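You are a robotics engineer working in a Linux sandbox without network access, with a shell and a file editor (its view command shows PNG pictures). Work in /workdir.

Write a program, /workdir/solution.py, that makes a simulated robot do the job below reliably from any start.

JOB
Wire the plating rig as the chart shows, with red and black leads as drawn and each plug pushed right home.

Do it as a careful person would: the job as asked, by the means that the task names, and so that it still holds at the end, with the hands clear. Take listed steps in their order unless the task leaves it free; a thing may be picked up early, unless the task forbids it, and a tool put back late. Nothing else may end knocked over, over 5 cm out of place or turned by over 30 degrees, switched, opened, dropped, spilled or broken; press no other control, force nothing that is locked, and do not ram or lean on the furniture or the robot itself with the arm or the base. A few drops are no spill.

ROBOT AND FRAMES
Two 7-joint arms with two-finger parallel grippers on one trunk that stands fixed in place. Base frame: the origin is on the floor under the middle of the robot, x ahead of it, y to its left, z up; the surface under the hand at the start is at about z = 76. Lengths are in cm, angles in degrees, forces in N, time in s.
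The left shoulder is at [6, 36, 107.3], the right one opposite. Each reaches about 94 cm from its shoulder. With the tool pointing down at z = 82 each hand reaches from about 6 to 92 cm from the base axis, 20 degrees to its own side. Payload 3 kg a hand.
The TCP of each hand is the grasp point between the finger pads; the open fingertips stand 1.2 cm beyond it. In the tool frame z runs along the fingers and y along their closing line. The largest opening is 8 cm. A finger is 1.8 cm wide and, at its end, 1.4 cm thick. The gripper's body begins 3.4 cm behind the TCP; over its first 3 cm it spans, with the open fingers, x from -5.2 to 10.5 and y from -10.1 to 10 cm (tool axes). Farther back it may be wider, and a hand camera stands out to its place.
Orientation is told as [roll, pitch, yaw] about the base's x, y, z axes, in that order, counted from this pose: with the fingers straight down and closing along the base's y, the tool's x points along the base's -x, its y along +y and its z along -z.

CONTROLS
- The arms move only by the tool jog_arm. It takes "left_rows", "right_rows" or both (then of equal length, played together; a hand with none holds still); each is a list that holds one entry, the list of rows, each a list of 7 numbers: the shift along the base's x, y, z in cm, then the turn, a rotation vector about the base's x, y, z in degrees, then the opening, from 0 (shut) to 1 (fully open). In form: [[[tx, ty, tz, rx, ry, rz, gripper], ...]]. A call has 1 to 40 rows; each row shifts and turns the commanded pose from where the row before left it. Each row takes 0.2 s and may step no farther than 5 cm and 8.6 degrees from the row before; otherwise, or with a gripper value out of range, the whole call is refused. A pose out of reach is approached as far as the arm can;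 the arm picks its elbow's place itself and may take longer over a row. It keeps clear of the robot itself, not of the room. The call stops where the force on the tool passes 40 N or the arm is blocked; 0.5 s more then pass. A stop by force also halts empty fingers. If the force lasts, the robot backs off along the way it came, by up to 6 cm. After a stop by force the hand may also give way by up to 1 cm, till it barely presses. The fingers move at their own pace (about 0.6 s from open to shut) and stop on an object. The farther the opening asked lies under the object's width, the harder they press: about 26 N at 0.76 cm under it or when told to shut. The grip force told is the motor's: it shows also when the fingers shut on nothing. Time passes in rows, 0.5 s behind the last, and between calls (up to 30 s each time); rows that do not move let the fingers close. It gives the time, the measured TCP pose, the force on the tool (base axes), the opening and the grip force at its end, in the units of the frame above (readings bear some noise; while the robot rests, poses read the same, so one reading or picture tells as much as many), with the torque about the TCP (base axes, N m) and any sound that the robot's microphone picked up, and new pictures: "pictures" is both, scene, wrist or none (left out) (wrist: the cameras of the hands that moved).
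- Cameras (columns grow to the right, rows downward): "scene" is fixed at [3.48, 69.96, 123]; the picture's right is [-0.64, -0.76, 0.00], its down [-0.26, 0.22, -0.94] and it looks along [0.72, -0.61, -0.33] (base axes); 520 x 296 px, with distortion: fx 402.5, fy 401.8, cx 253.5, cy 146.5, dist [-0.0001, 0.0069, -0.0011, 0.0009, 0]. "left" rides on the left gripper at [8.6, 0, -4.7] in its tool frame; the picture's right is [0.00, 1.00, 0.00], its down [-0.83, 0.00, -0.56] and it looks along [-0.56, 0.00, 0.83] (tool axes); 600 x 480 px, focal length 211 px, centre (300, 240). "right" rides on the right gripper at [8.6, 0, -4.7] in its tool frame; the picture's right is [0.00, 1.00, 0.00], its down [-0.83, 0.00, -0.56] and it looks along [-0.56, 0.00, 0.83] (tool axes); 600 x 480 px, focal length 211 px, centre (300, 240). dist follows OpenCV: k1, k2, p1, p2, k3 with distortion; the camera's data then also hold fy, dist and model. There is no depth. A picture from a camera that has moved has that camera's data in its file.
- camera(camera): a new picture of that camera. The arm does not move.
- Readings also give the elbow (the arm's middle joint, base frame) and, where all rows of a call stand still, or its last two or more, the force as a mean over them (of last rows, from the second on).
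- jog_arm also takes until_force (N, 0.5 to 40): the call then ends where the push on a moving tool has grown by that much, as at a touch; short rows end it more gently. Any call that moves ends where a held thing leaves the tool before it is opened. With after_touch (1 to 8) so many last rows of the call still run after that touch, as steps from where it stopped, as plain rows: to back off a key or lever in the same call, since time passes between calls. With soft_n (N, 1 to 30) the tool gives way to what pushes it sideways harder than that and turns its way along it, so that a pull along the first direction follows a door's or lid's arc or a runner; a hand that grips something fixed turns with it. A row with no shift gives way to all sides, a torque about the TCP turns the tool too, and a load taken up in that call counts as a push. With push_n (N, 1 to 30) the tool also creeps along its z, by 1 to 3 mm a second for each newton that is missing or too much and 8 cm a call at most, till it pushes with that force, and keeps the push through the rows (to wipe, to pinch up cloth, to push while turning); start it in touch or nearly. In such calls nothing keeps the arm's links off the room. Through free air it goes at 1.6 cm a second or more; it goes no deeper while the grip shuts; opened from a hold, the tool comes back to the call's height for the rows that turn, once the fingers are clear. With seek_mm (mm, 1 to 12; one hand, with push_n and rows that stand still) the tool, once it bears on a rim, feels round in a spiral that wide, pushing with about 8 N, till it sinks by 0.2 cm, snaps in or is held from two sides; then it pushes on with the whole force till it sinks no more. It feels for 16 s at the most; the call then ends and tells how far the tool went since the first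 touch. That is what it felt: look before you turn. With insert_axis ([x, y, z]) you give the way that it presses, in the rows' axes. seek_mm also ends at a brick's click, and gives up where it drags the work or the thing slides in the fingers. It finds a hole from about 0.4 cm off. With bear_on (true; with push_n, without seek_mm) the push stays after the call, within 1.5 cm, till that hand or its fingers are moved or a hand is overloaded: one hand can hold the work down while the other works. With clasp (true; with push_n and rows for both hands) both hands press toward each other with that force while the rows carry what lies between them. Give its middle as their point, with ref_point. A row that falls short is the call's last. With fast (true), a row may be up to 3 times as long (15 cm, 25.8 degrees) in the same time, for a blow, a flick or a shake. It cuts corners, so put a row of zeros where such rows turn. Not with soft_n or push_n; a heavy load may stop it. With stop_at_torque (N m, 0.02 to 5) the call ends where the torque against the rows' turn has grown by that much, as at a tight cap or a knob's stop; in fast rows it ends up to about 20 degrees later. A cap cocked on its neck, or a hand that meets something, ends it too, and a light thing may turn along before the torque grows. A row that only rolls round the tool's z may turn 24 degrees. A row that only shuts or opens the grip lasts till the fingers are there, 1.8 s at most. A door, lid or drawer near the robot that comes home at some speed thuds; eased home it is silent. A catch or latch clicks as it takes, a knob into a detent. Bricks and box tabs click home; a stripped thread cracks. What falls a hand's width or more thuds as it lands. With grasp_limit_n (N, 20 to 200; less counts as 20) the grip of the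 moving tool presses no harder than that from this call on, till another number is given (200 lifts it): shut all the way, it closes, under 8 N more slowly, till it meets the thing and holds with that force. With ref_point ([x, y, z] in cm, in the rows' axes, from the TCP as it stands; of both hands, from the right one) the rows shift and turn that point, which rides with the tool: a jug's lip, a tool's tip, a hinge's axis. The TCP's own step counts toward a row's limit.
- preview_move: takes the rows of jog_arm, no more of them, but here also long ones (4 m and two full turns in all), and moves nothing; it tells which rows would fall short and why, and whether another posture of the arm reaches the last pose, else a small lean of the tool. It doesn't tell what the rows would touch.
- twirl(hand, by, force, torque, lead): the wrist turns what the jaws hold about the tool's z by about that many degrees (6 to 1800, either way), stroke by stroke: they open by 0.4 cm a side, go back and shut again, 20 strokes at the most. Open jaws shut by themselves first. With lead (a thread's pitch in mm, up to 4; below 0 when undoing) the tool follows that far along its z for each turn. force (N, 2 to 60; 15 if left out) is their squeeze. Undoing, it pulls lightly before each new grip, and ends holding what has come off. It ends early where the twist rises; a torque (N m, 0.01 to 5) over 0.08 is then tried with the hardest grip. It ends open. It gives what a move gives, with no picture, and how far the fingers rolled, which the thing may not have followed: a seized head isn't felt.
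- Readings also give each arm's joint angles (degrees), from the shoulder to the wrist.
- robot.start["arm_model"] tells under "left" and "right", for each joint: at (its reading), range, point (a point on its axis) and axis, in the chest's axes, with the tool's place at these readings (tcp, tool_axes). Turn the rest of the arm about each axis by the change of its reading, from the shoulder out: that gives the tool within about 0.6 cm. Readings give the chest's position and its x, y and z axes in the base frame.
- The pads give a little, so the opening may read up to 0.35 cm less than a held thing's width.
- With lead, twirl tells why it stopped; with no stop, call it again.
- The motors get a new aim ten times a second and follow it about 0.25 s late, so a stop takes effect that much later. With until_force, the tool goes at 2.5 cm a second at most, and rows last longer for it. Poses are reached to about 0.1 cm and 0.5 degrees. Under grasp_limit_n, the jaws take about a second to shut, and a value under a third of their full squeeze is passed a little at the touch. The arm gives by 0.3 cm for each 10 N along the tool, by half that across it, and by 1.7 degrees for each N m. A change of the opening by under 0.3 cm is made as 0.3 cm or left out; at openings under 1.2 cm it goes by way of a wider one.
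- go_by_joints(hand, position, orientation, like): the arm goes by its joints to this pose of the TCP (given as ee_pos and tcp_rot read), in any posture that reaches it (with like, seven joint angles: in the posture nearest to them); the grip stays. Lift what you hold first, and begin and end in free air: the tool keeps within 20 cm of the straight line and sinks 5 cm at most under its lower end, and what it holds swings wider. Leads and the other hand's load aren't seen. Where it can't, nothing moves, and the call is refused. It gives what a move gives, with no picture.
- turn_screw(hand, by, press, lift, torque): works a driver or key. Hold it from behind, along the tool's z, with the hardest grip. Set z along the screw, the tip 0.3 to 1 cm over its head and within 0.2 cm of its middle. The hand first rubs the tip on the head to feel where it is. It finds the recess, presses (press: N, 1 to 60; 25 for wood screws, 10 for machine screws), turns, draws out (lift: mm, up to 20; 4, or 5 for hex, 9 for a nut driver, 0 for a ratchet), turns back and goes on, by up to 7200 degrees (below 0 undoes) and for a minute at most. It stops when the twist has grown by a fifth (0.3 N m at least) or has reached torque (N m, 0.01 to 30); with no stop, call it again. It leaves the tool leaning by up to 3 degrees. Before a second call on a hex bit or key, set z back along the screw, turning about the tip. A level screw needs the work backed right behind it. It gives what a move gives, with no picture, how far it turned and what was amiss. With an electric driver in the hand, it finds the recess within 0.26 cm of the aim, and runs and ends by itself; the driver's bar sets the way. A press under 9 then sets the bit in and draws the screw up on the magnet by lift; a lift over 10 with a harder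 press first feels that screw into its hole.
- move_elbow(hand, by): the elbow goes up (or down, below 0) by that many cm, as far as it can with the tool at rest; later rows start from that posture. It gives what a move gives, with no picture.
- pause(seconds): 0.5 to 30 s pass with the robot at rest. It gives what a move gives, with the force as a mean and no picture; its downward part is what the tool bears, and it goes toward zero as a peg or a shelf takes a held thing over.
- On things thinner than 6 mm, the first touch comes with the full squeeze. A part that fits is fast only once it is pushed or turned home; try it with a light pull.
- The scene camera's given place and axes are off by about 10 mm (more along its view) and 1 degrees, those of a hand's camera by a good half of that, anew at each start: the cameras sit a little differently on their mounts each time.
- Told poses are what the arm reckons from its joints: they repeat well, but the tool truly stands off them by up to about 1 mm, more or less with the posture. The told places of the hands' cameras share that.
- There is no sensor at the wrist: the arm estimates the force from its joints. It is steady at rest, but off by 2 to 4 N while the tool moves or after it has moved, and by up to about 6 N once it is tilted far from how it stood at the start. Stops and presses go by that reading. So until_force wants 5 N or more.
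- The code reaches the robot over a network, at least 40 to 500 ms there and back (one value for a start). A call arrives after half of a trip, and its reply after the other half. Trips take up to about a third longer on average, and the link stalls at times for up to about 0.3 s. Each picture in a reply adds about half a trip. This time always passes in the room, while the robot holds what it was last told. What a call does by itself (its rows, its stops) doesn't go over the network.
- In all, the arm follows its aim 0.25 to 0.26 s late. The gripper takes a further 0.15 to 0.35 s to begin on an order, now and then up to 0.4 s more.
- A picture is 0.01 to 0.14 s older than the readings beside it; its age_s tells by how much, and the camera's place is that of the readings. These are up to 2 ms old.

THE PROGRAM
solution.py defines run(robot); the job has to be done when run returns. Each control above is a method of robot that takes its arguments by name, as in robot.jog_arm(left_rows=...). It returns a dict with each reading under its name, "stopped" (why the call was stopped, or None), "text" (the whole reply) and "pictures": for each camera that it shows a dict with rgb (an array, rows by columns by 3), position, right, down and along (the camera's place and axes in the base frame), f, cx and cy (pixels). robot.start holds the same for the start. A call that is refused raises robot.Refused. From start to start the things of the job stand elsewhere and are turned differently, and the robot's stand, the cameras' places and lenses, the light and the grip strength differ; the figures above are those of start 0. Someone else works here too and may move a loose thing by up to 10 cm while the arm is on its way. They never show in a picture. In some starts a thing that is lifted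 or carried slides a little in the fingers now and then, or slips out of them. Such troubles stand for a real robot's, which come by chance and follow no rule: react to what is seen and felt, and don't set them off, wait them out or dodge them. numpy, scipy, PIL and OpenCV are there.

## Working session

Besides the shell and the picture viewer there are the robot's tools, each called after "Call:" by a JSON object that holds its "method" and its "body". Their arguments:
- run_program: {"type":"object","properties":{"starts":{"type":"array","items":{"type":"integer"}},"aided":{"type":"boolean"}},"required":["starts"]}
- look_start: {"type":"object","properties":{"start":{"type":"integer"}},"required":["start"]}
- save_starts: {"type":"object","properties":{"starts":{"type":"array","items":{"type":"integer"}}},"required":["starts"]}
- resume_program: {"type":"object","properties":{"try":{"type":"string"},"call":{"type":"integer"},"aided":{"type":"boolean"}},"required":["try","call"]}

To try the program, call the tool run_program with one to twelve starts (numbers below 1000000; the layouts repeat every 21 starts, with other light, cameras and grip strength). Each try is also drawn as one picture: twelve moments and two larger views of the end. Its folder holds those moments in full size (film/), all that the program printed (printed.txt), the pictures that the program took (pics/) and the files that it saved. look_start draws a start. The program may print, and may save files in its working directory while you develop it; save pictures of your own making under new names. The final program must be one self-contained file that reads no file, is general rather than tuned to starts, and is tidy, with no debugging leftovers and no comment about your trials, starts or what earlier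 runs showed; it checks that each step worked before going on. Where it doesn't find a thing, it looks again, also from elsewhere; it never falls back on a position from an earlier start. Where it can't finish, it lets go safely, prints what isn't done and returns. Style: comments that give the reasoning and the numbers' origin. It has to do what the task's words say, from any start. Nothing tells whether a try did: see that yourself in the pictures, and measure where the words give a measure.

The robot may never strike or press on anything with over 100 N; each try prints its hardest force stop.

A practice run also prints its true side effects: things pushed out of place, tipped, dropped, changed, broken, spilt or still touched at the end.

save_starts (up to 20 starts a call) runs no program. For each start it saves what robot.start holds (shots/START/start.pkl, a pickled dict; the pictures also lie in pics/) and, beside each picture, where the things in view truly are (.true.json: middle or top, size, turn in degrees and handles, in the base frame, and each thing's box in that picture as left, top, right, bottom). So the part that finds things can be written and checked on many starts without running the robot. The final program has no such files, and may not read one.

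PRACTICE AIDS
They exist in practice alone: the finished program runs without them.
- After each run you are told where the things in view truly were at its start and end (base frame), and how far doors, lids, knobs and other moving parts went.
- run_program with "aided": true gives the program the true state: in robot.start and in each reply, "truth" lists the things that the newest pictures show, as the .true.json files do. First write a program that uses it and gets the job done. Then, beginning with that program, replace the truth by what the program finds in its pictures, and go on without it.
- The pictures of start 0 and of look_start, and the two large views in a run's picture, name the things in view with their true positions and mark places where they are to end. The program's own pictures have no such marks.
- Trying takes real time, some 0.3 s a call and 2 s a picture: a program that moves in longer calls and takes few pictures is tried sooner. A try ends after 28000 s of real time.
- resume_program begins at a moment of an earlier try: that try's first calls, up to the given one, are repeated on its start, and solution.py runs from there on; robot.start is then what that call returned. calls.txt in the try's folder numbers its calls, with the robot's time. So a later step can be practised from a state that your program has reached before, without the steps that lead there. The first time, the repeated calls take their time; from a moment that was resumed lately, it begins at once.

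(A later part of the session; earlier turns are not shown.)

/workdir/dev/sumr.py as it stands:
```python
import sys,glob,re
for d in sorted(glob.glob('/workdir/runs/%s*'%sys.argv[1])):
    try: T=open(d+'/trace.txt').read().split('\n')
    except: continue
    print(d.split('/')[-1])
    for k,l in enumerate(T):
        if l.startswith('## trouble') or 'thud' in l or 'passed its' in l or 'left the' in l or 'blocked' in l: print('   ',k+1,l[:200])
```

Call:
{"method": "run_program", "body": {"starts": [1008,1009,1010,1011,1012,1013,1014,1015,1016,1017,1018]}}

```text
start 1008: the program ran to its end; ended at 1080 s after 450 calls; force stops 0; side effects: none; picture: runs/032_start1008/film.png
truly, at the start (base frame, cm): red lead middle [62.9, -3.0, 76.3]; red plug middle [63.1, 17.2, 76.6], turned 179.0 degrees; red plug middle [62.8, -23.2, 76.6], turned 0.0 degrees; black lead middle [67.1, 8.1, 76.3]; black plug middle [68.5, 28.3, 76.6], turned 168.0 degrees; black plug middle [65.8, -12.0, 76.6], turned 4.0 degrees; red lead middle [67.9, -2.6, 76.3]; red plug middle [68.8, 17.5, 76.6], turned 177.0 degrees; red plug middle [67.3, -22.8, 76.6], turned -1.0 degrees; black lead middle [72.6, 6.8, 76.3]; black plug middle [72.9, 27.0, 76.6], turned -2.0 degrees; black plug middle [72.3, -13.4, 76.6], turned 178.0 degrees; red lead middle [71.9, -0.9, 76.6]; red plug middle [76.6, 18.7, 76.6], turned 165.0 degrees; red plug middle [70.5, -20.9, 76.6], turned 3.0 degrees
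truly, at the end (base frame, cm): red lead middle [66.9, 21.3, 77.9]; red plug middle [77.8, 18.3, 79.8], turned -92.0 degrees; black lead middle [67.6, 4.8, 77.9]; black plug middle [77.8, 13.7, 79.8], turned -89.0 degrees; black plug middle [77.8, -3.7, 79.8], turned -92.0 degrees; red lead middle [68.6, 18.0, 78.0]; red plug middle [77.8, 6.5, 79.8], turned 99.0 degrees; black lead middle [67.2, -14.8, 77.9]; black plug middle [77.8, -8.3, 79.8], turned -89.0 degrees; black plug middle [77.8, -21.1, 79.8], turned -93.0 degrees; red lead middle [67.7, -7.4, 78.1]; red plug middle [77.8, 1.9, 79.8], turned -67.0 degrees; red plug middle [77.8, -16.5, 79.8], turned 92.0 degrees
truly, parts that move: caliper jaw slides from 0 (shut) to 130 (open) mm: -0 at the start, -0 to -0 on the way, -0 at the end
done: all five leads are plugged in as the chart shows
troubles 0 rakes 5 relays 2 snaps 10 thuds 0 untwist 2 repush 0

start 1009: the program ran to its end; ended at 913 s after 463 calls; force stops 0; side effects: none; picture: runs/032_start1009/film.png
truly, at the start (base frame, cm): red lead middle [62.0, -1.3, 76.3]; red plug middle [62.1, 18.9, 76.6], turned 179.0 degrees; red plug middle [61.9, -21.5, 76.6], turned 0.0 degrees; black lead middle [64.1, 16.6, 76.3]; black plug middle [63.0, 36.8, 76.6], turned 180.0 degrees; black plug middle [65.2, -3.6, 76.6], turned 6.0 degrees; red lead middle [67.2, 2.5, 76.3]; red plug middle [67.4, 22.7, 76.6], turned 179.0 degrees; red plug middle [67.2, -17.7, 76.6], turned 0.0 degrees; black lead middle [75.6, 13.3, 76.3]; black plug middle [75.4, 33.5, 76.6], turned 177.0 degrees; black plug middle [75.7, -6.9, 76.6], turned 4.0 degrees; red lead middle [74.2, -0.8, 76.3]; red plug middle [73.7, 19.4, 76.6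], turned -179.0 degrees; red plug middle [74.9, -21.0, 76.6], turned 2.0 degrees; caliper jaw middle [86.1, -34.3, 77.0], slid to -0.0 (shut 0.0, open 13.0)
truly, at the end (base frame, cm): red lead middle [66.9, 21.3, 77.9]; red plug middle [77.7, 25.2, 79.8], turned -89.0 degrees; red plug middle [77.7, 18.3, 79.8], turned -91.0 degrees; black lead middle [67.1, -14.8, 77.9]; black plug middle [77.7, -8.3, 79.8], turned -90.0 degrees; black plug middle [77.7, -21.1, 79.8], turned -94.0 degrees; red lead middle [68.5, 18.0, 78.0]; red plug middle [77.7, 29.8, 79.8], turned -89.0 degrees; red plug middle [77.6, 6.5, 79.8], turned -97.0 degrees; black lead middle [67.6, 4.8, 78.1]; black plug middle [77.7, 13.7, 79.8], turned 90.0 degrees; black plug middle [77.7, -3.7, 79.8], turned 89.0 degrees; red lead middle [67.7, -7.4, 77.8]; red plug middle [77.7, 1.9, 79.8], turned -88.0 degrees; red plug middle [77.7, -16.5, 79.8], turned 97.0 degrees
truly, parts that move: caliper jaw slides from 0 (shut) to 130 (open) mm: -0 at the start, -0 to -0 on the way, -0 at the end; right wing nut turns from 0 (shut) to 1440 (open) degrees: -0 at the start, -0 to -0 on the way, -0 at the end; left wing nut turns from 0 (shut) to 1440 (open) degrees: -0 at the start, -0 to -0 on the way, -0 at the end; washer on the stud slides from 0 (shut) to 7 (open) mm: 0 at the start, 0 to 0 on the way, 0 at the end
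done: all five leads are plugged in as the chart shows
troubles 0 rakes 2 relays 4 snaps 10 thuds 0 untwist 2 repush 1

start 1010: the program ran to its end; ended at 997 s after 445 calls; force stops 0; side effects: none; picture: runs/032_start1010/film.png
truly, at the start (base frame, cm): red lead middle [62.7, -3.2, 76.3]; red plug middle [61.6, 17.0, 76.6], turned -177.0 degrees; red plug middle [63.9, -23.3, 76.6], turned 4.0 degrees; black lead middle [67.5, 10.1, 76.3]; black plug middle [68.1, 30.3, 76.6], turned 127.0 degrees; black plug middle [66.9, -10.1, 76.6], turned 38.0 degrees; red lead middle [68.8, -2.0, 76.3]; red plug middle [70.7, 18.1, 76.6], turned -12.0 degrees; red plug middle [68.5, -22.2, 76.6], turned 180.0 degrees; black lead middle [72.8, 8.0, 76.3]; black plug middle [73.7, 28.2, 76.6], turned 168.0 degrees; black plug middle [72.0, -12.1, 76.6], turned 10.0 degrees; red lead middle [75.6, -2.4, 76.3]; red plug middle [75.5, 17.8, 76.6], turned 180.0 degrees; red plug middle [75.8, -22.6, 76.6], turned 1.0 degrees; wiring chart middle [94.1, 28.6, 89.6], turned -90.0 degrees
truly, at the end (base frame, cm): red lead middle [66.9, 21.4, 78.0]; red plug middle [77.8, 25.2, 79.8], turned -88.0 degrees; red plug middle [77.8, 18.3, 79.8], turned 91.0 degrees; black lead middle [67.6, 4.9, 77.8]; black plug middle [77.8, 13.7, 79.8], turned -88.0 degrees; black plug middle [77.8, -3.7, 79.8], turned 97.0 degrees; red lead middle [68.6, 18.0, 78.0]; red plug middle [77.8, 29.8, 79.8], turned -89.0 degrees; red plug middle [77.8, 6.5, 79.8], turned -93.0 degrees; black lead middle [67.1, -14.8, 77.9]; black plug middle [77.8, -8.3, 79.8], turned -87.0 degrees; black plug middle [77.8, -21.1, 79.8], turned 103.0 degrees; red lead middle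 [67.7, -7.4, 77.8]; red plug middle [77.8, 1.9, 79.8], turned -89.0 degrees; red plug middle [77.8, -16.5, 79.8], turned 92.0 degrees
truly, parts that move: caliper jaw slides from 0 (shut) to 130 (open) mm: -0 at the start, -0 to -0 on the way, -0 at the end
done: all five leads are plugged in as the chart shows
troubles 0 rakes 3 relays 3 snaps 10 thuds 0 untwist 2 repush 0

start 1011: the program ran to its end; ended at 925 s after 435 calls; force stops 0; side effects: none; picture: runs/032_start1011/film.png
truly, at the start (base frame, cm): red lead middle [61.9, 3.6, 76.3]; red plug middle [61.6, 23.8, 76.6], turned -179.0 degrees; red plug middle [62.4, -16.6, 76.6], turned 2.0 degrees; black lead middle [64.8, 12.3, 76.3]; black plug middle [64.1, 32.5, 76.6], turned 177.0 degrees; black plug middle [65.4, -7.8, 76.6], turned 6.0 degrees; red lead middle [68.9, 4.0, 76.3]; red plug middle [69.0, 24.2, 76.6], turned 179.0 degrees; red plug middle [69.0, -16.2, 76.6], turned 0.0 degrees; black lead middle [70.8, 15.7, 76.3]; black plug middle [70.9, 35.9, 76.6], turned 175.0 degrees; black plug middle [70.6, -4.5, 76.6], turned 4.0 degrees; red lead middle [75.0, 6.3, 76.3]; red plug middle [75.2, 26.5, 76.6], turned 179.0 degrees; red plug middle [74.9, -13.9, 76.6], turned 0.0 degrees
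truly, at the end (base frame, cm): red lead middle [67.0, 26.4, 78.0]; black lead middle [67.6, 9.7, 77.9]; black plug middle [77.9, 1.3, 79.8], turned -94.0 degrees; red lead middle [68.6, 23.0, 78.1]; red plug middle [77.8, 11.5, 79.8], turned 161.0 degrees; black lead middle [67.3, -9.7, 77.9]; black plug middle [77.9, -3.3, 79.8], turned -85.0 degrees; black plug middle [77.9, -16.1, 79.8], turned 93.0 degrees; red lead middle [67.8, -2.5, 77.8]; red plug middle [77.9, 6.9, 79.8], turned -89.0 degrees; red plug middle [77.9, -11.5, 79.8], turned -93.0 degrees
truly, parts that move: caliper jaw slides from 0 (shut) to 130 (open) mm: -0 at the start, -0 to -0 on the way, -0 at the end; right wing nut turns from 0 (shut) to 1440 (open) degrees: -0 at the start, -0 to -0 on the way, -0 at the end; left wing nut turns from 0 (shut) to 1440 (open) degrees: -0 at the start, -0 to -0 on the way, -0 at the end; washer on the stud slides from 0 (shut) to 7 (open) mm: 0 at the start, 0 to 0 on the way, 0 at the end; bronze bushing slides from 0 (shut) to 18 (open) mm: 0 at the start, 0 to 0 on the way, 0 at the end
done: all five leads are plugged in as the chart shows
troubles 0 rakes 2 relays 3 snaps 10 thuds 0 untwist 2 repush 0

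start 1012: the program ran to its end; ended at 1033 s after 446 calls; force stops 0; side effects: none; picture: runs/032_start1012/film.png
truly, at the start (base frame, cm): red lead middle [61.8, -8.8, 76.3]; red plug middle [61.8, 11.4, 76.6], turned 180.0 degrees; red plug middle [62.0, -29.0, 76.6], turned 1.0 degrees; black lead middle [67.3, -2.2, 76.3]; black plug middle [68.1, 17.9, 76.6], turned 178.0 degrees; black plug middle [66.9, -22.4, 76.6], turned -1.0 degrees; red lead middle [70.0, -19.5, 76.3]; red plug middle [68.5, 0.6, 76.6], turned -178.0 degrees; red plug middle [71.9, -39.6, 76.6], turned 6.0 degrees; black lead middle [73.0, -3.6, 76.3]; black plug middle [73.4, 16.6, 76.6], turned 175.0 degrees; black plug middle [72.6, -23.8, 76.6], turned 3.0 degrees; red lead middle [75.8, -15.0, 76.3]; red plug middle [76.2, 5.2, 76.6], turned 178.0 degrees; red plug middle [75.5, -35.2, 76.6], turned -1.0 degrees; wiring chart middle [93.9, 19.9, 89.6], turned -92.0 degrees
truly, at the end (base frame, cm): red lead middle [66.9, 11.1, 77.9]; red plug middle [77.8, 15.2, 79.8], turned -90.0 degrees; red plug middle [77.8, 8.3, 79.8], turned -91.0 degrees; black lead middle [67.6, -5.3, 77.9]; black plug middle [77.8, 3.7, 79.8], turned -89.0 degrees; black plug middle [77.8, -13.7, 79.8], turned -94.0 degrees; red lead middle [68.7, 8.2, 78.2]; red plug middle [77.8, -3.5, 79.8], turned 89.0 degrees; black lead middle [67.2, -25.0, 78.2]; black plug middle [77.8, -18.3, 79.8], turned 90.0 degrees; black plug middle [77.8, -31.1, 79.8], turned 90.0 degrees; red lead middle [67.7, -17.5, 77.8]; red plug middle [77.8, -8.1, 79.8], turned -89.0 degrees; red plug middle [77.8, -26.5, 79.8], turned -92.0 degrees
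truly, parts that move: caliper jaw slides from 0 (shut) to 130 (open) mm: -0 at the start, -0 to -0 on the way, -0 at the end; left wing nut turns from 0 (shut) to 1440 (open) degrees: -0 at the start, -0 to -0 on the way, -0 at the end; right wing nut turns from 0 (shut) to 1440 (open) degrees: -0 at the start, -0 to -0 on the way, -0 at the end
done: all five leads are plugged in as the chart shows
troubles 0 rakes 3 relays 3 snaps 10 thuds 0 untwist 2 repush 0

start 1013: the program ran to its end; ended at 1028 s after 455 calls; force stops 0; side effects: none; picture: runs/032_start1013/film.png
truly, at the start (base frame, cm): red lead middle [64.7, -15.8, 76.3]; red plug middle [64.2, 4.4, 76.6], turned -179.0 degrees; red plug middle [65.3, -35.9, 76.6], turned 2.0 degrees; black lead middle [66.4, 0.1, 76.3]; black plug middle [66.6, 20.3, 76.6], turned 176.0 degrees; black plug middle [66.2, -20.1, 76.6], turned 2.0 degrees; red lead middle [68.2, -7.8, 76.3]; red plug middle [68.4, 12.4, 76.6], turned 179.0 degrees; red plug middle [68.2, -28.0, 76.6], turned 0.0 degrees; black lead middle [73.2, -0.4, 76.3]; black plug middle [74.5, 19.8, 76.6], turned -3.0 degrees; black plug middle [71.9, -20.5, 76.6], turned 176.0 degrees; red lead middle [73.3, -15.0, 76.3]; red plug middle [74.5, 5.2, 76.6], turned 175.0 degrees; red plug middle [72.3, -35.2, 76.6], turned -2.0 degrees
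truly, at the end (base frame, cm): red lead middle [66.9, 11.3, 78.0]; red plug middle [77.8, 15.2, 79.8], turned -90.0 degrees; red plug middle [77.8, 8.3, 79.8], turned 91.0 degrees; black lead middle [67.6, -5.2, 77.9]; black plug middle [77.8, 3.7, 79.8], turned -89.0 degrees; black plug middle [77.8, -13.7, 79.8], turned -94.0 degrees; red lead middle [68.6, 8.0, 78.0]; red plug middle [77.8, 19.8, 79.8], turned -89.0 degrees; red plug middle [77.8, -3.5, 79.8], turned 93.0 degrees; black lead middle [67.1, -24.9, 77.9]; black plug middle [77.8, -18.3, 79.8], turned -89.0 degrees; black plug middle [77.8, -31.1, 79.8], turned 98.0 degrees; red lead middle [67.7, -17.5, 77.8]; red plug middle [77.8, -8.1, 79.8], turned -89.0 degrees; red plug middle [77.8, -26.5, 79.8], turned -97.0 degrees
truly, parts that move: right wing nut turns from 0 (shut) to 1440 (open) degrees: -0 at the start, -0 to -0 on the way, -0 at the end; left wing nut turns from 0 (shut) to 1440 (open) degrees: -0 at the start, -0 to -0 on the way, -0 at the end; caliper jaw slides from 0 (shut) to 130 (open) mm: -0 at the start, -0 to -0 on the way, -0 at the end; washer on the stud slides from 0 (shut) to 7 (open) mm: 0 at the start, 0 to 0 on the way, 0 at the end
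done: all five leads are plugged in as the chart shows
troubles 0 rakes 4 relays 3 snaps 10 thuds 0 untwist 2 repush 0

start 1014: the program ran to its end; ended at 1147 s after 492 calls; force stops 0; side effects: none; picture: runs/032_start1014/film.png
truly, at the start (base frame, cm): red lead middle [63.1, -7.7, 76.3]; red plug middle [63.1, 12.5, 76.6], turned 180.0 degrees; red plug middle [63.2, -27.9, 76.6], turned 1.0 degrees; black lead middle [64.9, 3.8, 76.3]; black plug middle [64.1, 24.0, 76.6], turned 175.0 degrees; black plug middle [65.7, -16.3, 76.6], turned 11.0 degrees; red lead middle [68.2, -7.0, 76.3]; red plug middle [69.2, 13.2, 76.6], turned 177.0 degrees; red plug middle [67.3, -27.2, 76.6], turned -2.0 degrees; black lead middle [71.6, 3.1, 76.3]; black plug middle [71.0, 23.3, 76.6], turned 2.0 degrees; black plug middle [72.1, -17.1, 76.6], turned -179.0 degrees; red lead middle [73.5, -5.0, 76.3]; red plug middle [74.4, 15.2, 76.6], turned 177.0 degrees; red plug middle [72.7, -25.2, 76.6], turned -2.0 degrees; caliper jaw middle [86.1, -39.3, 77.0], slid to -0.0 (shut 0.0, open 13.0)
truly, at the end (base frame, cm): red lead middle [66.9, 16.1, 77.9]; red plug middle [77.8, 20.2, 79.8], turned -88.0 degrees; red plug middle [77.8, 13.3, 79.8], turned -104.0 degrees; black lead middle [67.5, -0.3, 78.0]; black plug middle [77.8, 8.7, 79.8], turned -90.0 degrees; black plug middle [77.7, -8.7, 79.8], turned -90.0 degrees; red lead middle [68.6, 12.8, 78.2]; red plug middle [77.8, 24.8, 79.8], turned -89.0 degrees; red plug middle [77.8, 1.5, 79.8], turned -91.0 degrees; black lead middle [67.1, -20.0, 78.1]; black plug middle [77.8, -13.3, 79.8], turned -90.0 degrees; black plug middle [77.8, -26.1, 79.8], turned -90.0 degrees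; red lead middle [67.7, -12.4, 77.9]; red plug middle [77.8, -3.1, 79.8], turned -89.0 degrees; red plug middle [77.8, -21.5, 79.8], turned -91.0 degrees
truly, parts that move: caliper jaw slides from 0 (shut) to 130 (open) mm: -0 at the start, -0 to -0 on the way, -0 at the end; right wing nut turns from 0 (shut) to 1440 (open) degrees: -0 at the start, -0 to -0 on the way, -0 at the end
done: all five leads are plugged in as the chart shows
troubles 0 rakes 2 relays 2 snaps 10 thuds 0 untwist 3 repush 6

start 1015: the program ran to its end; ended at 932 s after 451 calls; force stops 0; side effects: none; picture: runs/032_start1015/film.png
truly, at the start (base frame, cm): red lead middle [61.8, -7.6, 76.3]; red plug middle [61.9, 12.6, 76.6], turned 179.0 degrees; red plug middle [61.9, -27.8, 76.6], turned 0.0 degrees; black lead middle [65.7, 1.6, 76.3]; black plug middle [66.7, 21.7, 76.6], turned 173.0 degrees; black plug middle [64.7, -18.6, 76.6], turned 1.0 degrees; red lead middle [66.9, -10.1, 76.3]; red plug middle [67.8, 10.1, 76.6], turned 177.0 degrees; red plug middle [66.2, -30.3, 76.6], turned -2.0 degrees; black lead middle [70.3, 9.4, 76.3]; black plug middle [70.0, 29.6, 76.6], turned 177.0 degrees; black plug middle [70.7, -10.8, 76.6], turned 5.0 degrees; red lead middle [74.0, 2.0, 76.3]; red plug middle [74.5, 22.2, 76.6], turned 178.0 degrees; red plug middle [73.7, -18.2, 76.6], turned -1.0 degrees; wiring chart middle [94.2, 24.5, 89.6], turned -90.0 degrees
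truly, at the end (base frame, cm): red lead middle [67.0, 16.2, 77.9]; red plug middle [77.9, 20.1, 79.8], turned -91.0 degrees; red plug middle [77.9, 13.2, 79.8], turned 97.0 degrees; black lead middle [67.8, -0.4, 77.9]; black plug middle [78.0, 8.7, 79.8], turned -89.0 degrees; black plug middle [78.1, -8.7, 79.8], turned -90.0 degrees; red lead middle [68.7, 12.8, 78.1]; red plug middle [77.8, 24.7, 79.8], turned -89.0 degrees; red plug middle [78.0, 1.5, 79.8], turned -91.0 degrees; black lead middle [67.5, -20.0, 77.9]; black plug middle [78.1, -13.3, 79.8], turned -89.0 degrees; black plug middle [78.2, -26.2, 79.8], turned 98.0 degrees; red lead middle [68.1, -12.5, 77.8]; red plug middle [78.1, -3.1, 79.8], turned -89.0 degrees; red plug middle [78.2, -21.5, 79.8], turned -91.0 degrees
truly, parts that move: caliper jaw slides from 0 (shut) to 130 (open) mm: -0 at the start, -0 to -0 on the way, -0 at the end
done: all five leads are plugged in as the chart shows
troubles 0 rakes 1 relays 3 snaps 10 thuds 0 untwist 2 repush 1

start 1016: the program ran to its end; ended at 1090 s after 492 calls; force stops 0; side effects: none; picture: runs/032_start1016/film.png
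truly, at the start (base frame, cm): red lead middle [57.6, 2.1, 76.3]; red plug middle [57.7, 22.3, 76.6], turned 179.0 degrees; red plug middle [57.7, -18.1, 76.6], turned 0.0 degrees; black lead middle [60.9, 10.4, 76.3]; black plug middle [61.8, 30.6, 76.6], turned 173.0 degrees; black plug middle [60.1, -9.8, 76.6], turned 2.0 degrees; red lead middle [64.3, -2.3, 76.3]; red plug middle [64.3, 17.9, 76.6], turned 180.0 degrees; red plug middle [64.5, -22.5, 76.6], turned 1.0 degrees; black lead middle [65.8, 6.3, 76.3]; black plug middle [65.6, 26.5, 76.6], turned 177.0 degrees; black plug middle [66.0, -13.9, 76.6], turned 4.0 degrees; red lead middle [69.6, -5.0, 76.3]; red plug middle [70.5, 15.2, 76.6], turned 177.0 degrees; red plug middle [68.7, -25.2, 76.6], turned -2.0 degrees; wiring chart middle [88.8, 28.9, 89.6], turned -90.0 degrees
truly, at the end (base frame, cm): red lead middle [62.0, 21.0, 77.9]; red plug middle [72.8, 25.1, 79.8], turned -88.0 degrees; red plug middle [72.9, 18.3, 79.8], turned -90.0 degrees; black lead middle [62.5, -15.2, 78.1]; black plug middle [73.1, -8.3, 79.8], turned -90.0 degrees; black plug middle [73.2, -21.1, 79.8], turned -89.0 degrees; red lead middle [63.8, 17.9, 78.0]; red plug middle [72.8, 29.8, 79.8], turned -88.0 degrees; red plug middle [73.0, 6.5, 79.8], turned -95.0 degrees; black lead middle [62.8, 4.7, 78.1]; black plug middle [72.9, 13.7, 79.8], turned -91.0 degrees; black plug middle [73.1, -3.7, 79.8], turned -89.0 degrees; red lead middle [63.0, -7.5, 77.8]; red plug middle [73.0, 1.9, 79.8], turned -87.0 degrees; red plug middle [73.1, -16.5, 79.8], turned 93.0 degrees
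truly, parts that move: caliper jaw slides from 0 (shut) to 130 (open) mm: -0 at the start, -0 to -0 on the way, -0 at the end
done: all five leads are plugged in as the chart shows
troubles 0 rakes 3 relays 3 snaps 10 thuds 0 untwist 4 repush 4

start 1017: the program ran to its end; ended at 911 s after 434 calls; force stops 0; side effects: none; picture: runs/032_start1017/film.png
truly, at the start (base frame, cm): red lead middle [62.2, 5.8, 76.3]; red plug middle [63.1, 26.0, 76.6], turned 177.0 degrees; red plug middle [61.6, -14.4, 76.6], turned -2.0 degrees; black lead middle [64.7, 15.6, 76.3]; black plug middle [64.9, 35.8, 76.6], turned 176.0 degrees; black plug middle [64.5, -4.6, 76.6], turned 3.0 degrees; red lead middle [69.3, 3.3, 76.3]; red plug middle [68.2, 23.5, 76.6], turned -177.0 degrees; red plug middle [70.6, -16.8, 76.6], turned 4.0 degrees; black lead middle [72.3, 13.7, 76.3]; black plug middle [73.1, 33.9, 76.6], turned 175.0 degrees; black plug middle [71.6, -6.5, 76.6], turned 1.0 degrees; red lead middle [74.7, 1.2, 76.3]; red plug middle [74.3, 21.4, 76.6], turned -179.0 degrees; red plug middle [75.3, -19.0, 76.6], turned 2.0 degrees
truly, at the end (base frame, cm): red lead middle [66.9, 26.3, 77.9]; red plug middle [77.7, 30.2, 79.8], turned -81.0 degrees; red plug middle [77.7, 23.3, 79.8], turned 93.0 degrees; black lead middle [67.1, -9.8, 77.9]; black plug middle [77.7, -3.3, 79.8], turned -88.0 degrees; black plug middle [77.7, -16.1, 79.8], turned 94.0 degrees; red lead middle [68.5, 23.0, 78.1]; red plug middle [77.7, 34.8, 79.8], turned -90.0 degrees; red plug middle [77.7, 11.5, 79.8], turned -91.0 degrees; black lead middle [67.5, 9.9, 77.9]; black plug middle [77.7, 18.7, 79.8], turned -89.0 degrees; black plug middle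 [77.7, 1.3, 79.8], turned -93.0 degrees; red lead middle [67.7, -2.5, 77.8]; red plug middle [77.7, 6.9, 79.8], turned -88.0 degrees; red plug middle [77.7, -11.5, 79.8], turned 91.0 degrees
truly, parts that move: caliper jaw slides from 0 (shut) to 130 (open) mm: -0 at the start, -0 to -0 on the way, -0 at the end; right wing nut turns from 0 (shut) to 1440 (open) degrees: -0 at the start, -0 to -0 on the way, -0 at the end; left wing nut turns from 0 (shut) to 1440 (open) degrees: -0 at the start, -0 to -0 on the way, -0 at the end
done: all five leads are plugged in as the chart shows
troubles 0 rakes 2 relays 3 snaps 10 thuds 0 untwist 2 repush 0

start 1018: the program ran to its end; ended at 833 s after 410 calls; force stops 0; side effects: none; picture: runs/032_start1018/film.png
truly, at the start (base frame, cm): red lead middle [68.8, -9.6, 76.4]; red plug middle [62.8, 9.6, 76.6], turned -164.0 degrees; red plug middle [70.5, -29.4, 76.6], turned -7.0 degrees; black lead middle [65.0, 12.4, 76.5]; black plug middle [66.3, 32.6, 76.6], turned 180.0 degrees; black plug middle [62.3, -7.6, 76.6], turned -14.0 degrees; red lead middle [67.8, 3.7, 76.3]; red plug middle [68.0, 23.8, 76.6], turned 178.0 degrees; red plug middle [64.3, -16.0, 76.6], turned -19.0 degrees; black lead middle [75.4, 6.6, 76.3]; black plug middle [74.3, 26.8, 76.6], turned -174.0 degrees; black plug middle [76.7, -13.5, 76.6], turned 6.0 degrees; red lead middle [72.2, -2.0, 76.4]; red plug middle [62.8, 15.2, 76.7], turned -131.0 degrees; red plug middle [75.9, -21.6, 76.6], turned 5.0 degrees; wiring chart middle [94.2, 29.5, 89.6], turned -90.0 degrees
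truly, at the end (base frame, cm): red lead middle [66.9, 21.4, 78.0]; red plug middle [77.7, 25.2, 79.8], turned -89.0 degrees; red plug middle [77.7, 18.3, 79.8], turned 95.0 degrees; black lead middle [67.6, 4.7, 77.9]; black plug middle [77.7, 13.7, 79.8], turned 89.0 degrees; black plug middle [77.7, -3.7, 79.8], turned 90.0 degrees; red lead middle [67.7, -7.4, 78.0]; red plug middle [77.7, 1.9, 79.8], turned 88.0 degrees; red plug middle [77.8, -16.5, 79.8], turned 91.0 degrees; black lead middle [67.1, -14.8, 77.9]; black plug middle [77.7, -8.3, 79.8], turned -89.0 degrees; black plug middle [77.8, -21.1, 79.8], turned -91.0 degrees; red lead middle [68.6, 17.9, 77.9]; red plug middle [77.7, 29.8, 79.8], turned -90.0 degrees; red plug middle [77.7, 6.5, 79.8], turned -91.0 degrees
truly, parts that move: caliper jaw slides from 0 (shut) to 130 (open) mm: -0 at the start, -0 to -0 on the way, -0 at the end; right wing nut turns from 0 (shut) to 1440 (open) degrees: -0 at the start, -0 to -0 on the way, -0 at the end; left wing nut turns from 0 (shut) to 1440 (open) degrees: -0 at the start, -0 to -0 on the way, -0 at the end
done: all five leads are plugged in as the chart shows
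troubles 0 rakes 1 relays 2 snaps 10 thuds 0 untwist 2 repush 0
```

```bash
cd /workdir && python3 dev/sumr.py 032; grep -n -A9 -B9 "pushing again" runs/032_start1014/trace.txt | cut -c1-190 | head -150
```

```text
032_start1008
032_start1009
032_start1010
032_start1011
032_start1012
032_start1013
032_start1014
032_start1015
032_start1016
032_start1017
032_start1018
203-look right #34
204-## gap 8 0.52
205-right n8 {} -> [0.98, -19.59, 13.91, 0.36, 0.2] w2.60 F[0.8, -0.5, 1.6] t419.6   J[8, 48, 5, 71, -4, 60, 13]
206-look right #35
207-## gap 8 0.48
208-right n3 {} -> [-2.8, -19.69, 12.6, -0.09, 22.2] w2.60 F[1.2, -1.3, -0.4] t421.8   J[12, 35, -1, 105, -12, 19, 22]
209-right n3 {} -> [-2.95, -19.47, 6.29, -0.09, 22.0] w2.60 F[2.1, -1.4, -0.8] t423.3   J[14, 42, -2, 103, -13, 14, 24]
210-right n7 {'until_force': 6} -> [-2.88, -19.55, 4.53, 0.01, 21.9] w2.60 F[1.8, -2.0, -1.0] t425.6   J[14, 44, -3, 102, -13, 12, 24]
211-right n3 {} -> [-2.89, -19.65, 4.52, -0.19, 21.8] w1.18 F[0.8, -4.0, -1.0] t427.6   J[14, 44, -3, 102, -13, 12, 24]
212:## pushing again 8 from 0.49
213-right n2 {} -> [-2.71, -19.66, 4.48, -0.09, 21.2] w1.18 F[-20.1, -6.3, 1.9] t428.9   J[13, 45, -2, 101, -13, 14, 24]
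214-right n1 {} -> [-2.7, -19.66, 4.47, -0.19, 21.4] w1.18 F[-2.1, -4.7, -0.6] t430.1   J[13, 45, -2, 101, -13, 13, 24]
215-right n3 {} -> [-2.7, -19.67, 4.48, -0.19, 21.3] w2.60 F[1.4, -1.6, -0.5] t432.4   J[13, 45, -2, 101, -13, 14, 24]
216-right n5 {} -> [-4.6, -19.54, 12.54, 0.21, 21.7] w2.60 F[-0.2, -1.1, -0.7] t434.4   J[13, 32, -1, 109, -12, 18, 22]
217-right n9 {} -> [-1.99, -26.97, 13.0, -60.29, 0.3] w2.60 F[0.1, -0.6, 2.0] t437.2   J[13, 41, -9, 86, 7, 54, 62]
218-look right #36
219-## gap 8 0.56
220-right n8 {} -> [0.97, -19.64, 14.04, 0.41, -0.2] w2.60 F[0.8, 0.1, -0.5] t440.4   J[10, 48, 2, 70, -2, 61, 12]
221-look right #37
222-## gap 8 0.48
223-right n3 {} -> [-2.91, -19.61, 12.54, -0.35, 22.3] w2.60 F[0.4, 0.0, -0.5] t442.6   J[14, 35, -3, 105, -8, 18, 20]
224-right n3 {} -> [-2.82, -19.48, 6.24, -0.05, 21.8] w2.60 F[-0.2, -0.3, -0.1] t444.0   J[15, 42, -4, 103, -9, 14, 21]
225-right n7 {'until_force': 6} -> [-2.93, -19.62, 4.63, 0.05, 22.0] w2.60 F[0.7, -1.7, -0.2] t446.6   J[16, 44, -5, 102, -9, 12, 22]
226-right n3 {} -> [-2.95, -19.65, 4.63, -0.05, 22.0] w1.18 F[-1.8, -3.1, 0.2] t448.5   J[16, 44, -5, 103, -9, 12, 22]
227:## pushing again 8 from 0.55
228-right n2 {} -> [-2.36, -19.68, 4.56, 0.15, 21.3] w1.18 F[-15.0, -3.8, 1.5] t449.9  ['snap'] J[15, 45, -4, 101, -9, 14, 21]
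229-right n1 {} -> [-2.36, -19.68, 4.54, 0.05, 21.6] w1.18 F[-5.5, -3.1, 0.3] t451.0   J[15, 45, -4, 101, -9, 13, 21]
230-right n3 {} -> [-2.37, -19.68, 4.54, 0.15, 21.5] w2.60 F[-0.1, -0.9, -0.2] t453.3   J[15, 45, -4, 101, -9, 14, 21]
231-right n5 {} -> [-4.21, -19.62, 12.49, 0.45, 22.0] w2.60 F[1.1, 0.1, -0.1] t455.2   J[15, 33, -3, 108, -9, 17, 20]
232-right n9 {} -> [-1.96, -26.97, 13.04, -60.55, -0.2] w2.60 F[-0.4, -1.9, -0.7] t458.1   J[15, 41, -12, 86, 10, 54, 61]
233-look right #38
234-## gap 8 0.04
235-## a red plug is home in TANK ANODE
236-right n8 {} -> [-6.89, -1.62, 22.01, 0.26, 0.2] w2.60 F[1.3, -2.2, -0.9] t461.2   J[25, 39, 2, 74, -2, 66, 27]
--
304-look right #47
305-## gap 9 0.52
306-right n8 {} -> [0.94, -24.36, 14.0, -0.02, -0.4] w2.57 F[0.5, -1.2, 0.2] t612.5   J[4, 47, 5, 73, -4, 60, 9]
307-look right #48
308-## gap 9 0.48
309-right n3 {} -> [-2.86, -24.1, 12.5, 0.09, 22.5] w2.57 F[0.3, -1.3, 0.5] t614.8   J[7, 34, 0, 107, -10, 17, 16]
310-right n3 {} -> [-2.86, -24.17, 6.22, -0.31, 22.1] w2.57 F[0.6, -2.5, 0.1] t616.2   J[9, 41, -1, 105, -11, 12, 18]
311-right n7 {'until_force': 6} -> [-2.86, -24.21, 4.6, 0.19, 22.1] w2.57 F[1.3, -2.2, -0.3] t618.5   J[9, 43, -1, 104, -11, 11, 18]
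312-right n3 {} -> [-2.85, -24.33, 4.6, -0.01, 22.0] w1.15 F[1.0, -4.1, -0.5] t620.4   J[9, 43, -2, 104, -11, 11, 18]
313:## pushing again 9 from 0.45
314-right n2 {} -> [-2.34, -24.31, 4.62, 0.09, 21.6] w1.15 F[-7.3, -3.7, -0.9] t621.8  ['snap'] J[8, 44, -1, 103, -11, 12, 18]
315-right n1 {} -> [-2.34, -24.31, 4.62, -0.01, 21.9] w1.15 F[-2.0, -4.6, -0.4] t623.0   J[9, 44, -1, 103, -11, 12, 18]
316-right n3 {} -> [-2.31, -24.18, 4.59, -0.01, 21.9] w2.57 F[1.1, -1.2, -0.9] t624.9   J[9, 44, -1, 103, -11, 12, 18]
317-right n5 {} -> [-4.26, -24.12, 12.45, -0.01, 21.9] w2.57 F[0.2, -2.1, -0.9] t626.8   J[8, 32, 0, 110, -10, 16, 17]
318-right n8 {} -> [-2.05, -31.57, 13.08, -60.11, -0.3] w2.57 F[1.5, -1.0, -1.4] t629.5   J[9, 40, -9, 87, 8, 53, 58]
319-look right #49
320-## gap 9 -0.0
321-## a black plug is home in TANK CATHODE
322-right n8 {} -> [-7.0, -6.31, 22.06, 0.27, 0.3] w2.57 F[1.5, -1.8, 0.3] t632.7   J[20, 35, 4, 82, -3, 63, 24]
--
474-look left #69
475-## gap 0 0.64
476-left n8 {} -> [1.0, 26.71, 14.02, -0.37, 0.1] w2.54 F[-0.2, 0.5, 1.9] t950.2   J[7, 47, 2, 74, -2, 60, 9]
477-look left #70
478-## gap 0 0.52
479-left n3 {} -> [-2.94, 26.76, 12.55, 0.36, 22.2] w2.54 F[-0.1, -0.4, 1.2] t952.5   J[11, 34, -2, 107, -7, 17, 16]
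480-left n3 {} -> [-2.88, 26.68, 6.26, 0.26, 21.8] w2.54 F[-1.0, -2.2, -0.4] t954.1   J[12, 41, -4, 105, -7, 12, 17]
481-left n7 {'until_force': 6} -> [-2.91, 26.62, 4.59, -0.04, 22.0] w2.54 F[-2.0, -1.1, 1.2] t956.4   J[12, 43, -3, 104, -7, 11, 17]
482-left n3 {} -> [-2.91, 26.65, 4.61, -0.04, 22.0] w1.15 F[-1.8, -0.9, 0.7] t958.3   J[12, 43, -3, 104, -7, 11, 17]
483:## pushing again 0 from 0.51
484-left n2 {} -> [-2.33, 26.68, 4.65, -0.04, 21.6] w1.15 F[-10.0, -1.1, 0.0] t959.5  ['snap'] J[12, 44, -3, 103, -7, 12, 17]
485-left n1 {} -> [-2.33, 26.68, 4.64, -0.04, 21.8] w1.15 F[-6.1, -1.0, 0.8] t960.6   J[12, 44, -3, 103, -7, 12, 17]
486-left n3 {} -> [-2.33, 26.68, 4.65, -0.04, 21.7] w2.57 F[-2.1, -1.7, 0.0] t962.8   J[12, 44, -3, 103, -7, 12, 17]
487-left n5 {} -> [-4.23, 26.72, 12.46, -0.14, 22.1] w2.57 F[-0.2, -1.2, -0.9] t964.7   J[12, 32, -4, 110, -7, 16, 17]
488-left n9 {} -> [-1.99, 34.03, 13.03, 60.16, -0.3] w2.57 F[-1.3, -1.4, 1.5] t967.4   J[13, 40, -12, 87, 10, 53, 58]
489-look left #71
490-## gap 0 -0.0
491-## a red plug is home in SWITCH BOX OUT
492-left n8 {} -> [-7.06, 44.95, 22.03, -0.54, 0.4] w2.57 F[-0.5, -0.2, -1.4] t970.5   J[-2, 25, -5, 98, 3, 57, -8]
--
517-look left #75
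518-## gap 2 0.64
519-left n8 {} -> [0.95, 15.19, 14.06, -0.13, 0.1] w2.64 F[-0.5, 1.7, -0.6] t1029.8   J[28, 55, -19, 62, 17, 66, 10]
520-look left #76
521-## gap 2 0.56
522-left n3 {} -> [-2.91, 15.21, 12.46, 0.02, 22.0] w2.64 F[-1.8, -0.7, 0.9] t1032.0   J[39, 41, -22, 99, 15, 23, 11]
523-left n3 {} -> [-2.95, 15.26, 6.22, -0.18, 22.0] w2.64 F[-1.4, -0.9, -0.8] t1033.6   J[37, 47, -20, 97, 16, 18, 11]
524-left n7 {'until_force': 6} -> [-2.97, 15.14, 4.66, -0.18, 22.1] w2.64 F[-1.4, -1.7, 1.5] t1036.0   J[37, 49, -19, 96, 17, 16, 11]
525-left n3 {} -> [-2.99, 15.13, 4.66, 0.32, 22.0] w1.15 F[-0.9, -1.5, 1.4] t1038.0   J[37, 49, -20, 96, 17, 17, 12]
526:## pushing again 2 from 0.59
527-left n2 {} -> [-2.4, 15.12, 4.7, 0.22, 21.5] w1.15 F[-15.9, 1.9, 2.6] t1039.4  ['snap'] J[36, 50, -19, 94, 16, 18, 12]
528-left n1 {} -> [-2.41, 15.12, 4.68, 0.22, 21.8] w1.15 F[-6.4, 0.7, 1.2] t1040.6   J[36, 50, -19, 95, 16, 18, 12]
529-left n3 {} -> [-2.41, 15.13, 4.68, 0.22, 21.8] w2.57 F[-2.3, 0.0, 0.3] t1043.1   J[36, 50, -19, 95, 16, 18, 12]
530-left n5 {} -> [-4.31, 15.1, 12.51, 0.42, 22.1] w2.57 F[-0.8, -0.4, -1.2] t1045.0   J[40, 39, -23, 102, 14, 21, 13]
531-left n8 {} -> [-1.91, 22.64, 12.98, 60.12, 0.1] w2.57 F[-0.7, 0.9, 0.7] t1047.7   J[35, 48, -31, 81, 26, 59, 59]
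532-look left #77
533-## gap 2 0.08
534-## a red plug is home in POWER SUPPLY PLUS
535-left n8 {} -> [-7.01, 33.16, 22.02, -0.53, -0.1] w2.57 F[-1.2, -0.9, -0.5] t1050.7   J[28, 27, -27, 98, 14, 58, -5]
--
557-look left #80
558-## gap 1 0.6
559-left n8 {} -> [0.99, 22.06, 13.94, -0.33, 0.1] w2.60 F[-2.2, 0.7, 0.9] t1097.7   J[23, 50, -16, 70, 14, 62, 5]
560-look left #81
561-## gap 1 0.52
562-left n3 {} -> [-3.01, 22.1, 12.52, 0.48, 22.2] w2.60 F[-0.2, -1.0, -1.2] t1100.0   J[30, 37, -18, 105, 14, 19, 6]
563-left n3 {} -> [-2.83, 22.1, 6.29, 0.08, 21.9] w2.60 F[-0.9, -1.9, -0.7] t1101.5   J[29, 44, -16, 102, 15, 14, 6]
564-left n7 {'until_force': 6} -> [-2.92, 22.07, 4.59, 0.08, 21.9] w2.60 F[-1.0, -1.9, 1.9] t1103.8   J[28, 46, -15, 102, 15, 13, 6]
565-left n3 {} -> [-2.95, 22.05, 4.57, -0.52, 21.9] w1.21 F[-1.6, -3.1, 2.3] t1105.5   J[28, 46, -15, 102, 15, 13, 5]
566:## pushing again 1 from 0.55
567-left n2 {} -> [-2.37, 22.07, 4.59, -0.52, 21.4] w1.21 F[-12.5, -1.4, 2.3] t1106.8  ['snap'] J[27, 47, -15, 100, 15, 14, 5]
568-left n1 {} -> [-2.38, 22.08, 4.57, -0.52, 21.7] w1.21 F[-4.4, -2.6, 2.2] t1107.9   J[27, 47, -14, 100, 15, 14, 5]
569-left n3 {} -> [-2.28, 22.14, 4.57, -0.02, 21.7] w2.60 F[-1.9, -1.5, 1.7] t1109.8   J[28, 47, -15, 100, 15, 14, 6]
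570-left n5 {} -> [-4.31, 22.12, 12.46, -0.12, 21.9] w2.60 F[-1.3, -1.6, -1.1] t1111.8   J[32, 35, -19, 108, 12, 18, 7]
571-left n8 {} -> [-1.96, 29.5, 13.02, 60.28, 0.1] w2.60 F[-0.6, 0.9, 1.3] t1114.2   J[30, 45, -30, 85, 25, 56, 54]
572-look left #82
573-## gap 1 -0.0
574-## a red plug is home in SWITCH BOX IN
575-left n2 {} -> [-1.97, 34.02, 13.03, 59.46, -0.1] w2.60 F[-0.6, 0.1, -0.5] t1116.1   J[26, 44, -30, 86, 25, 56, 49]
```

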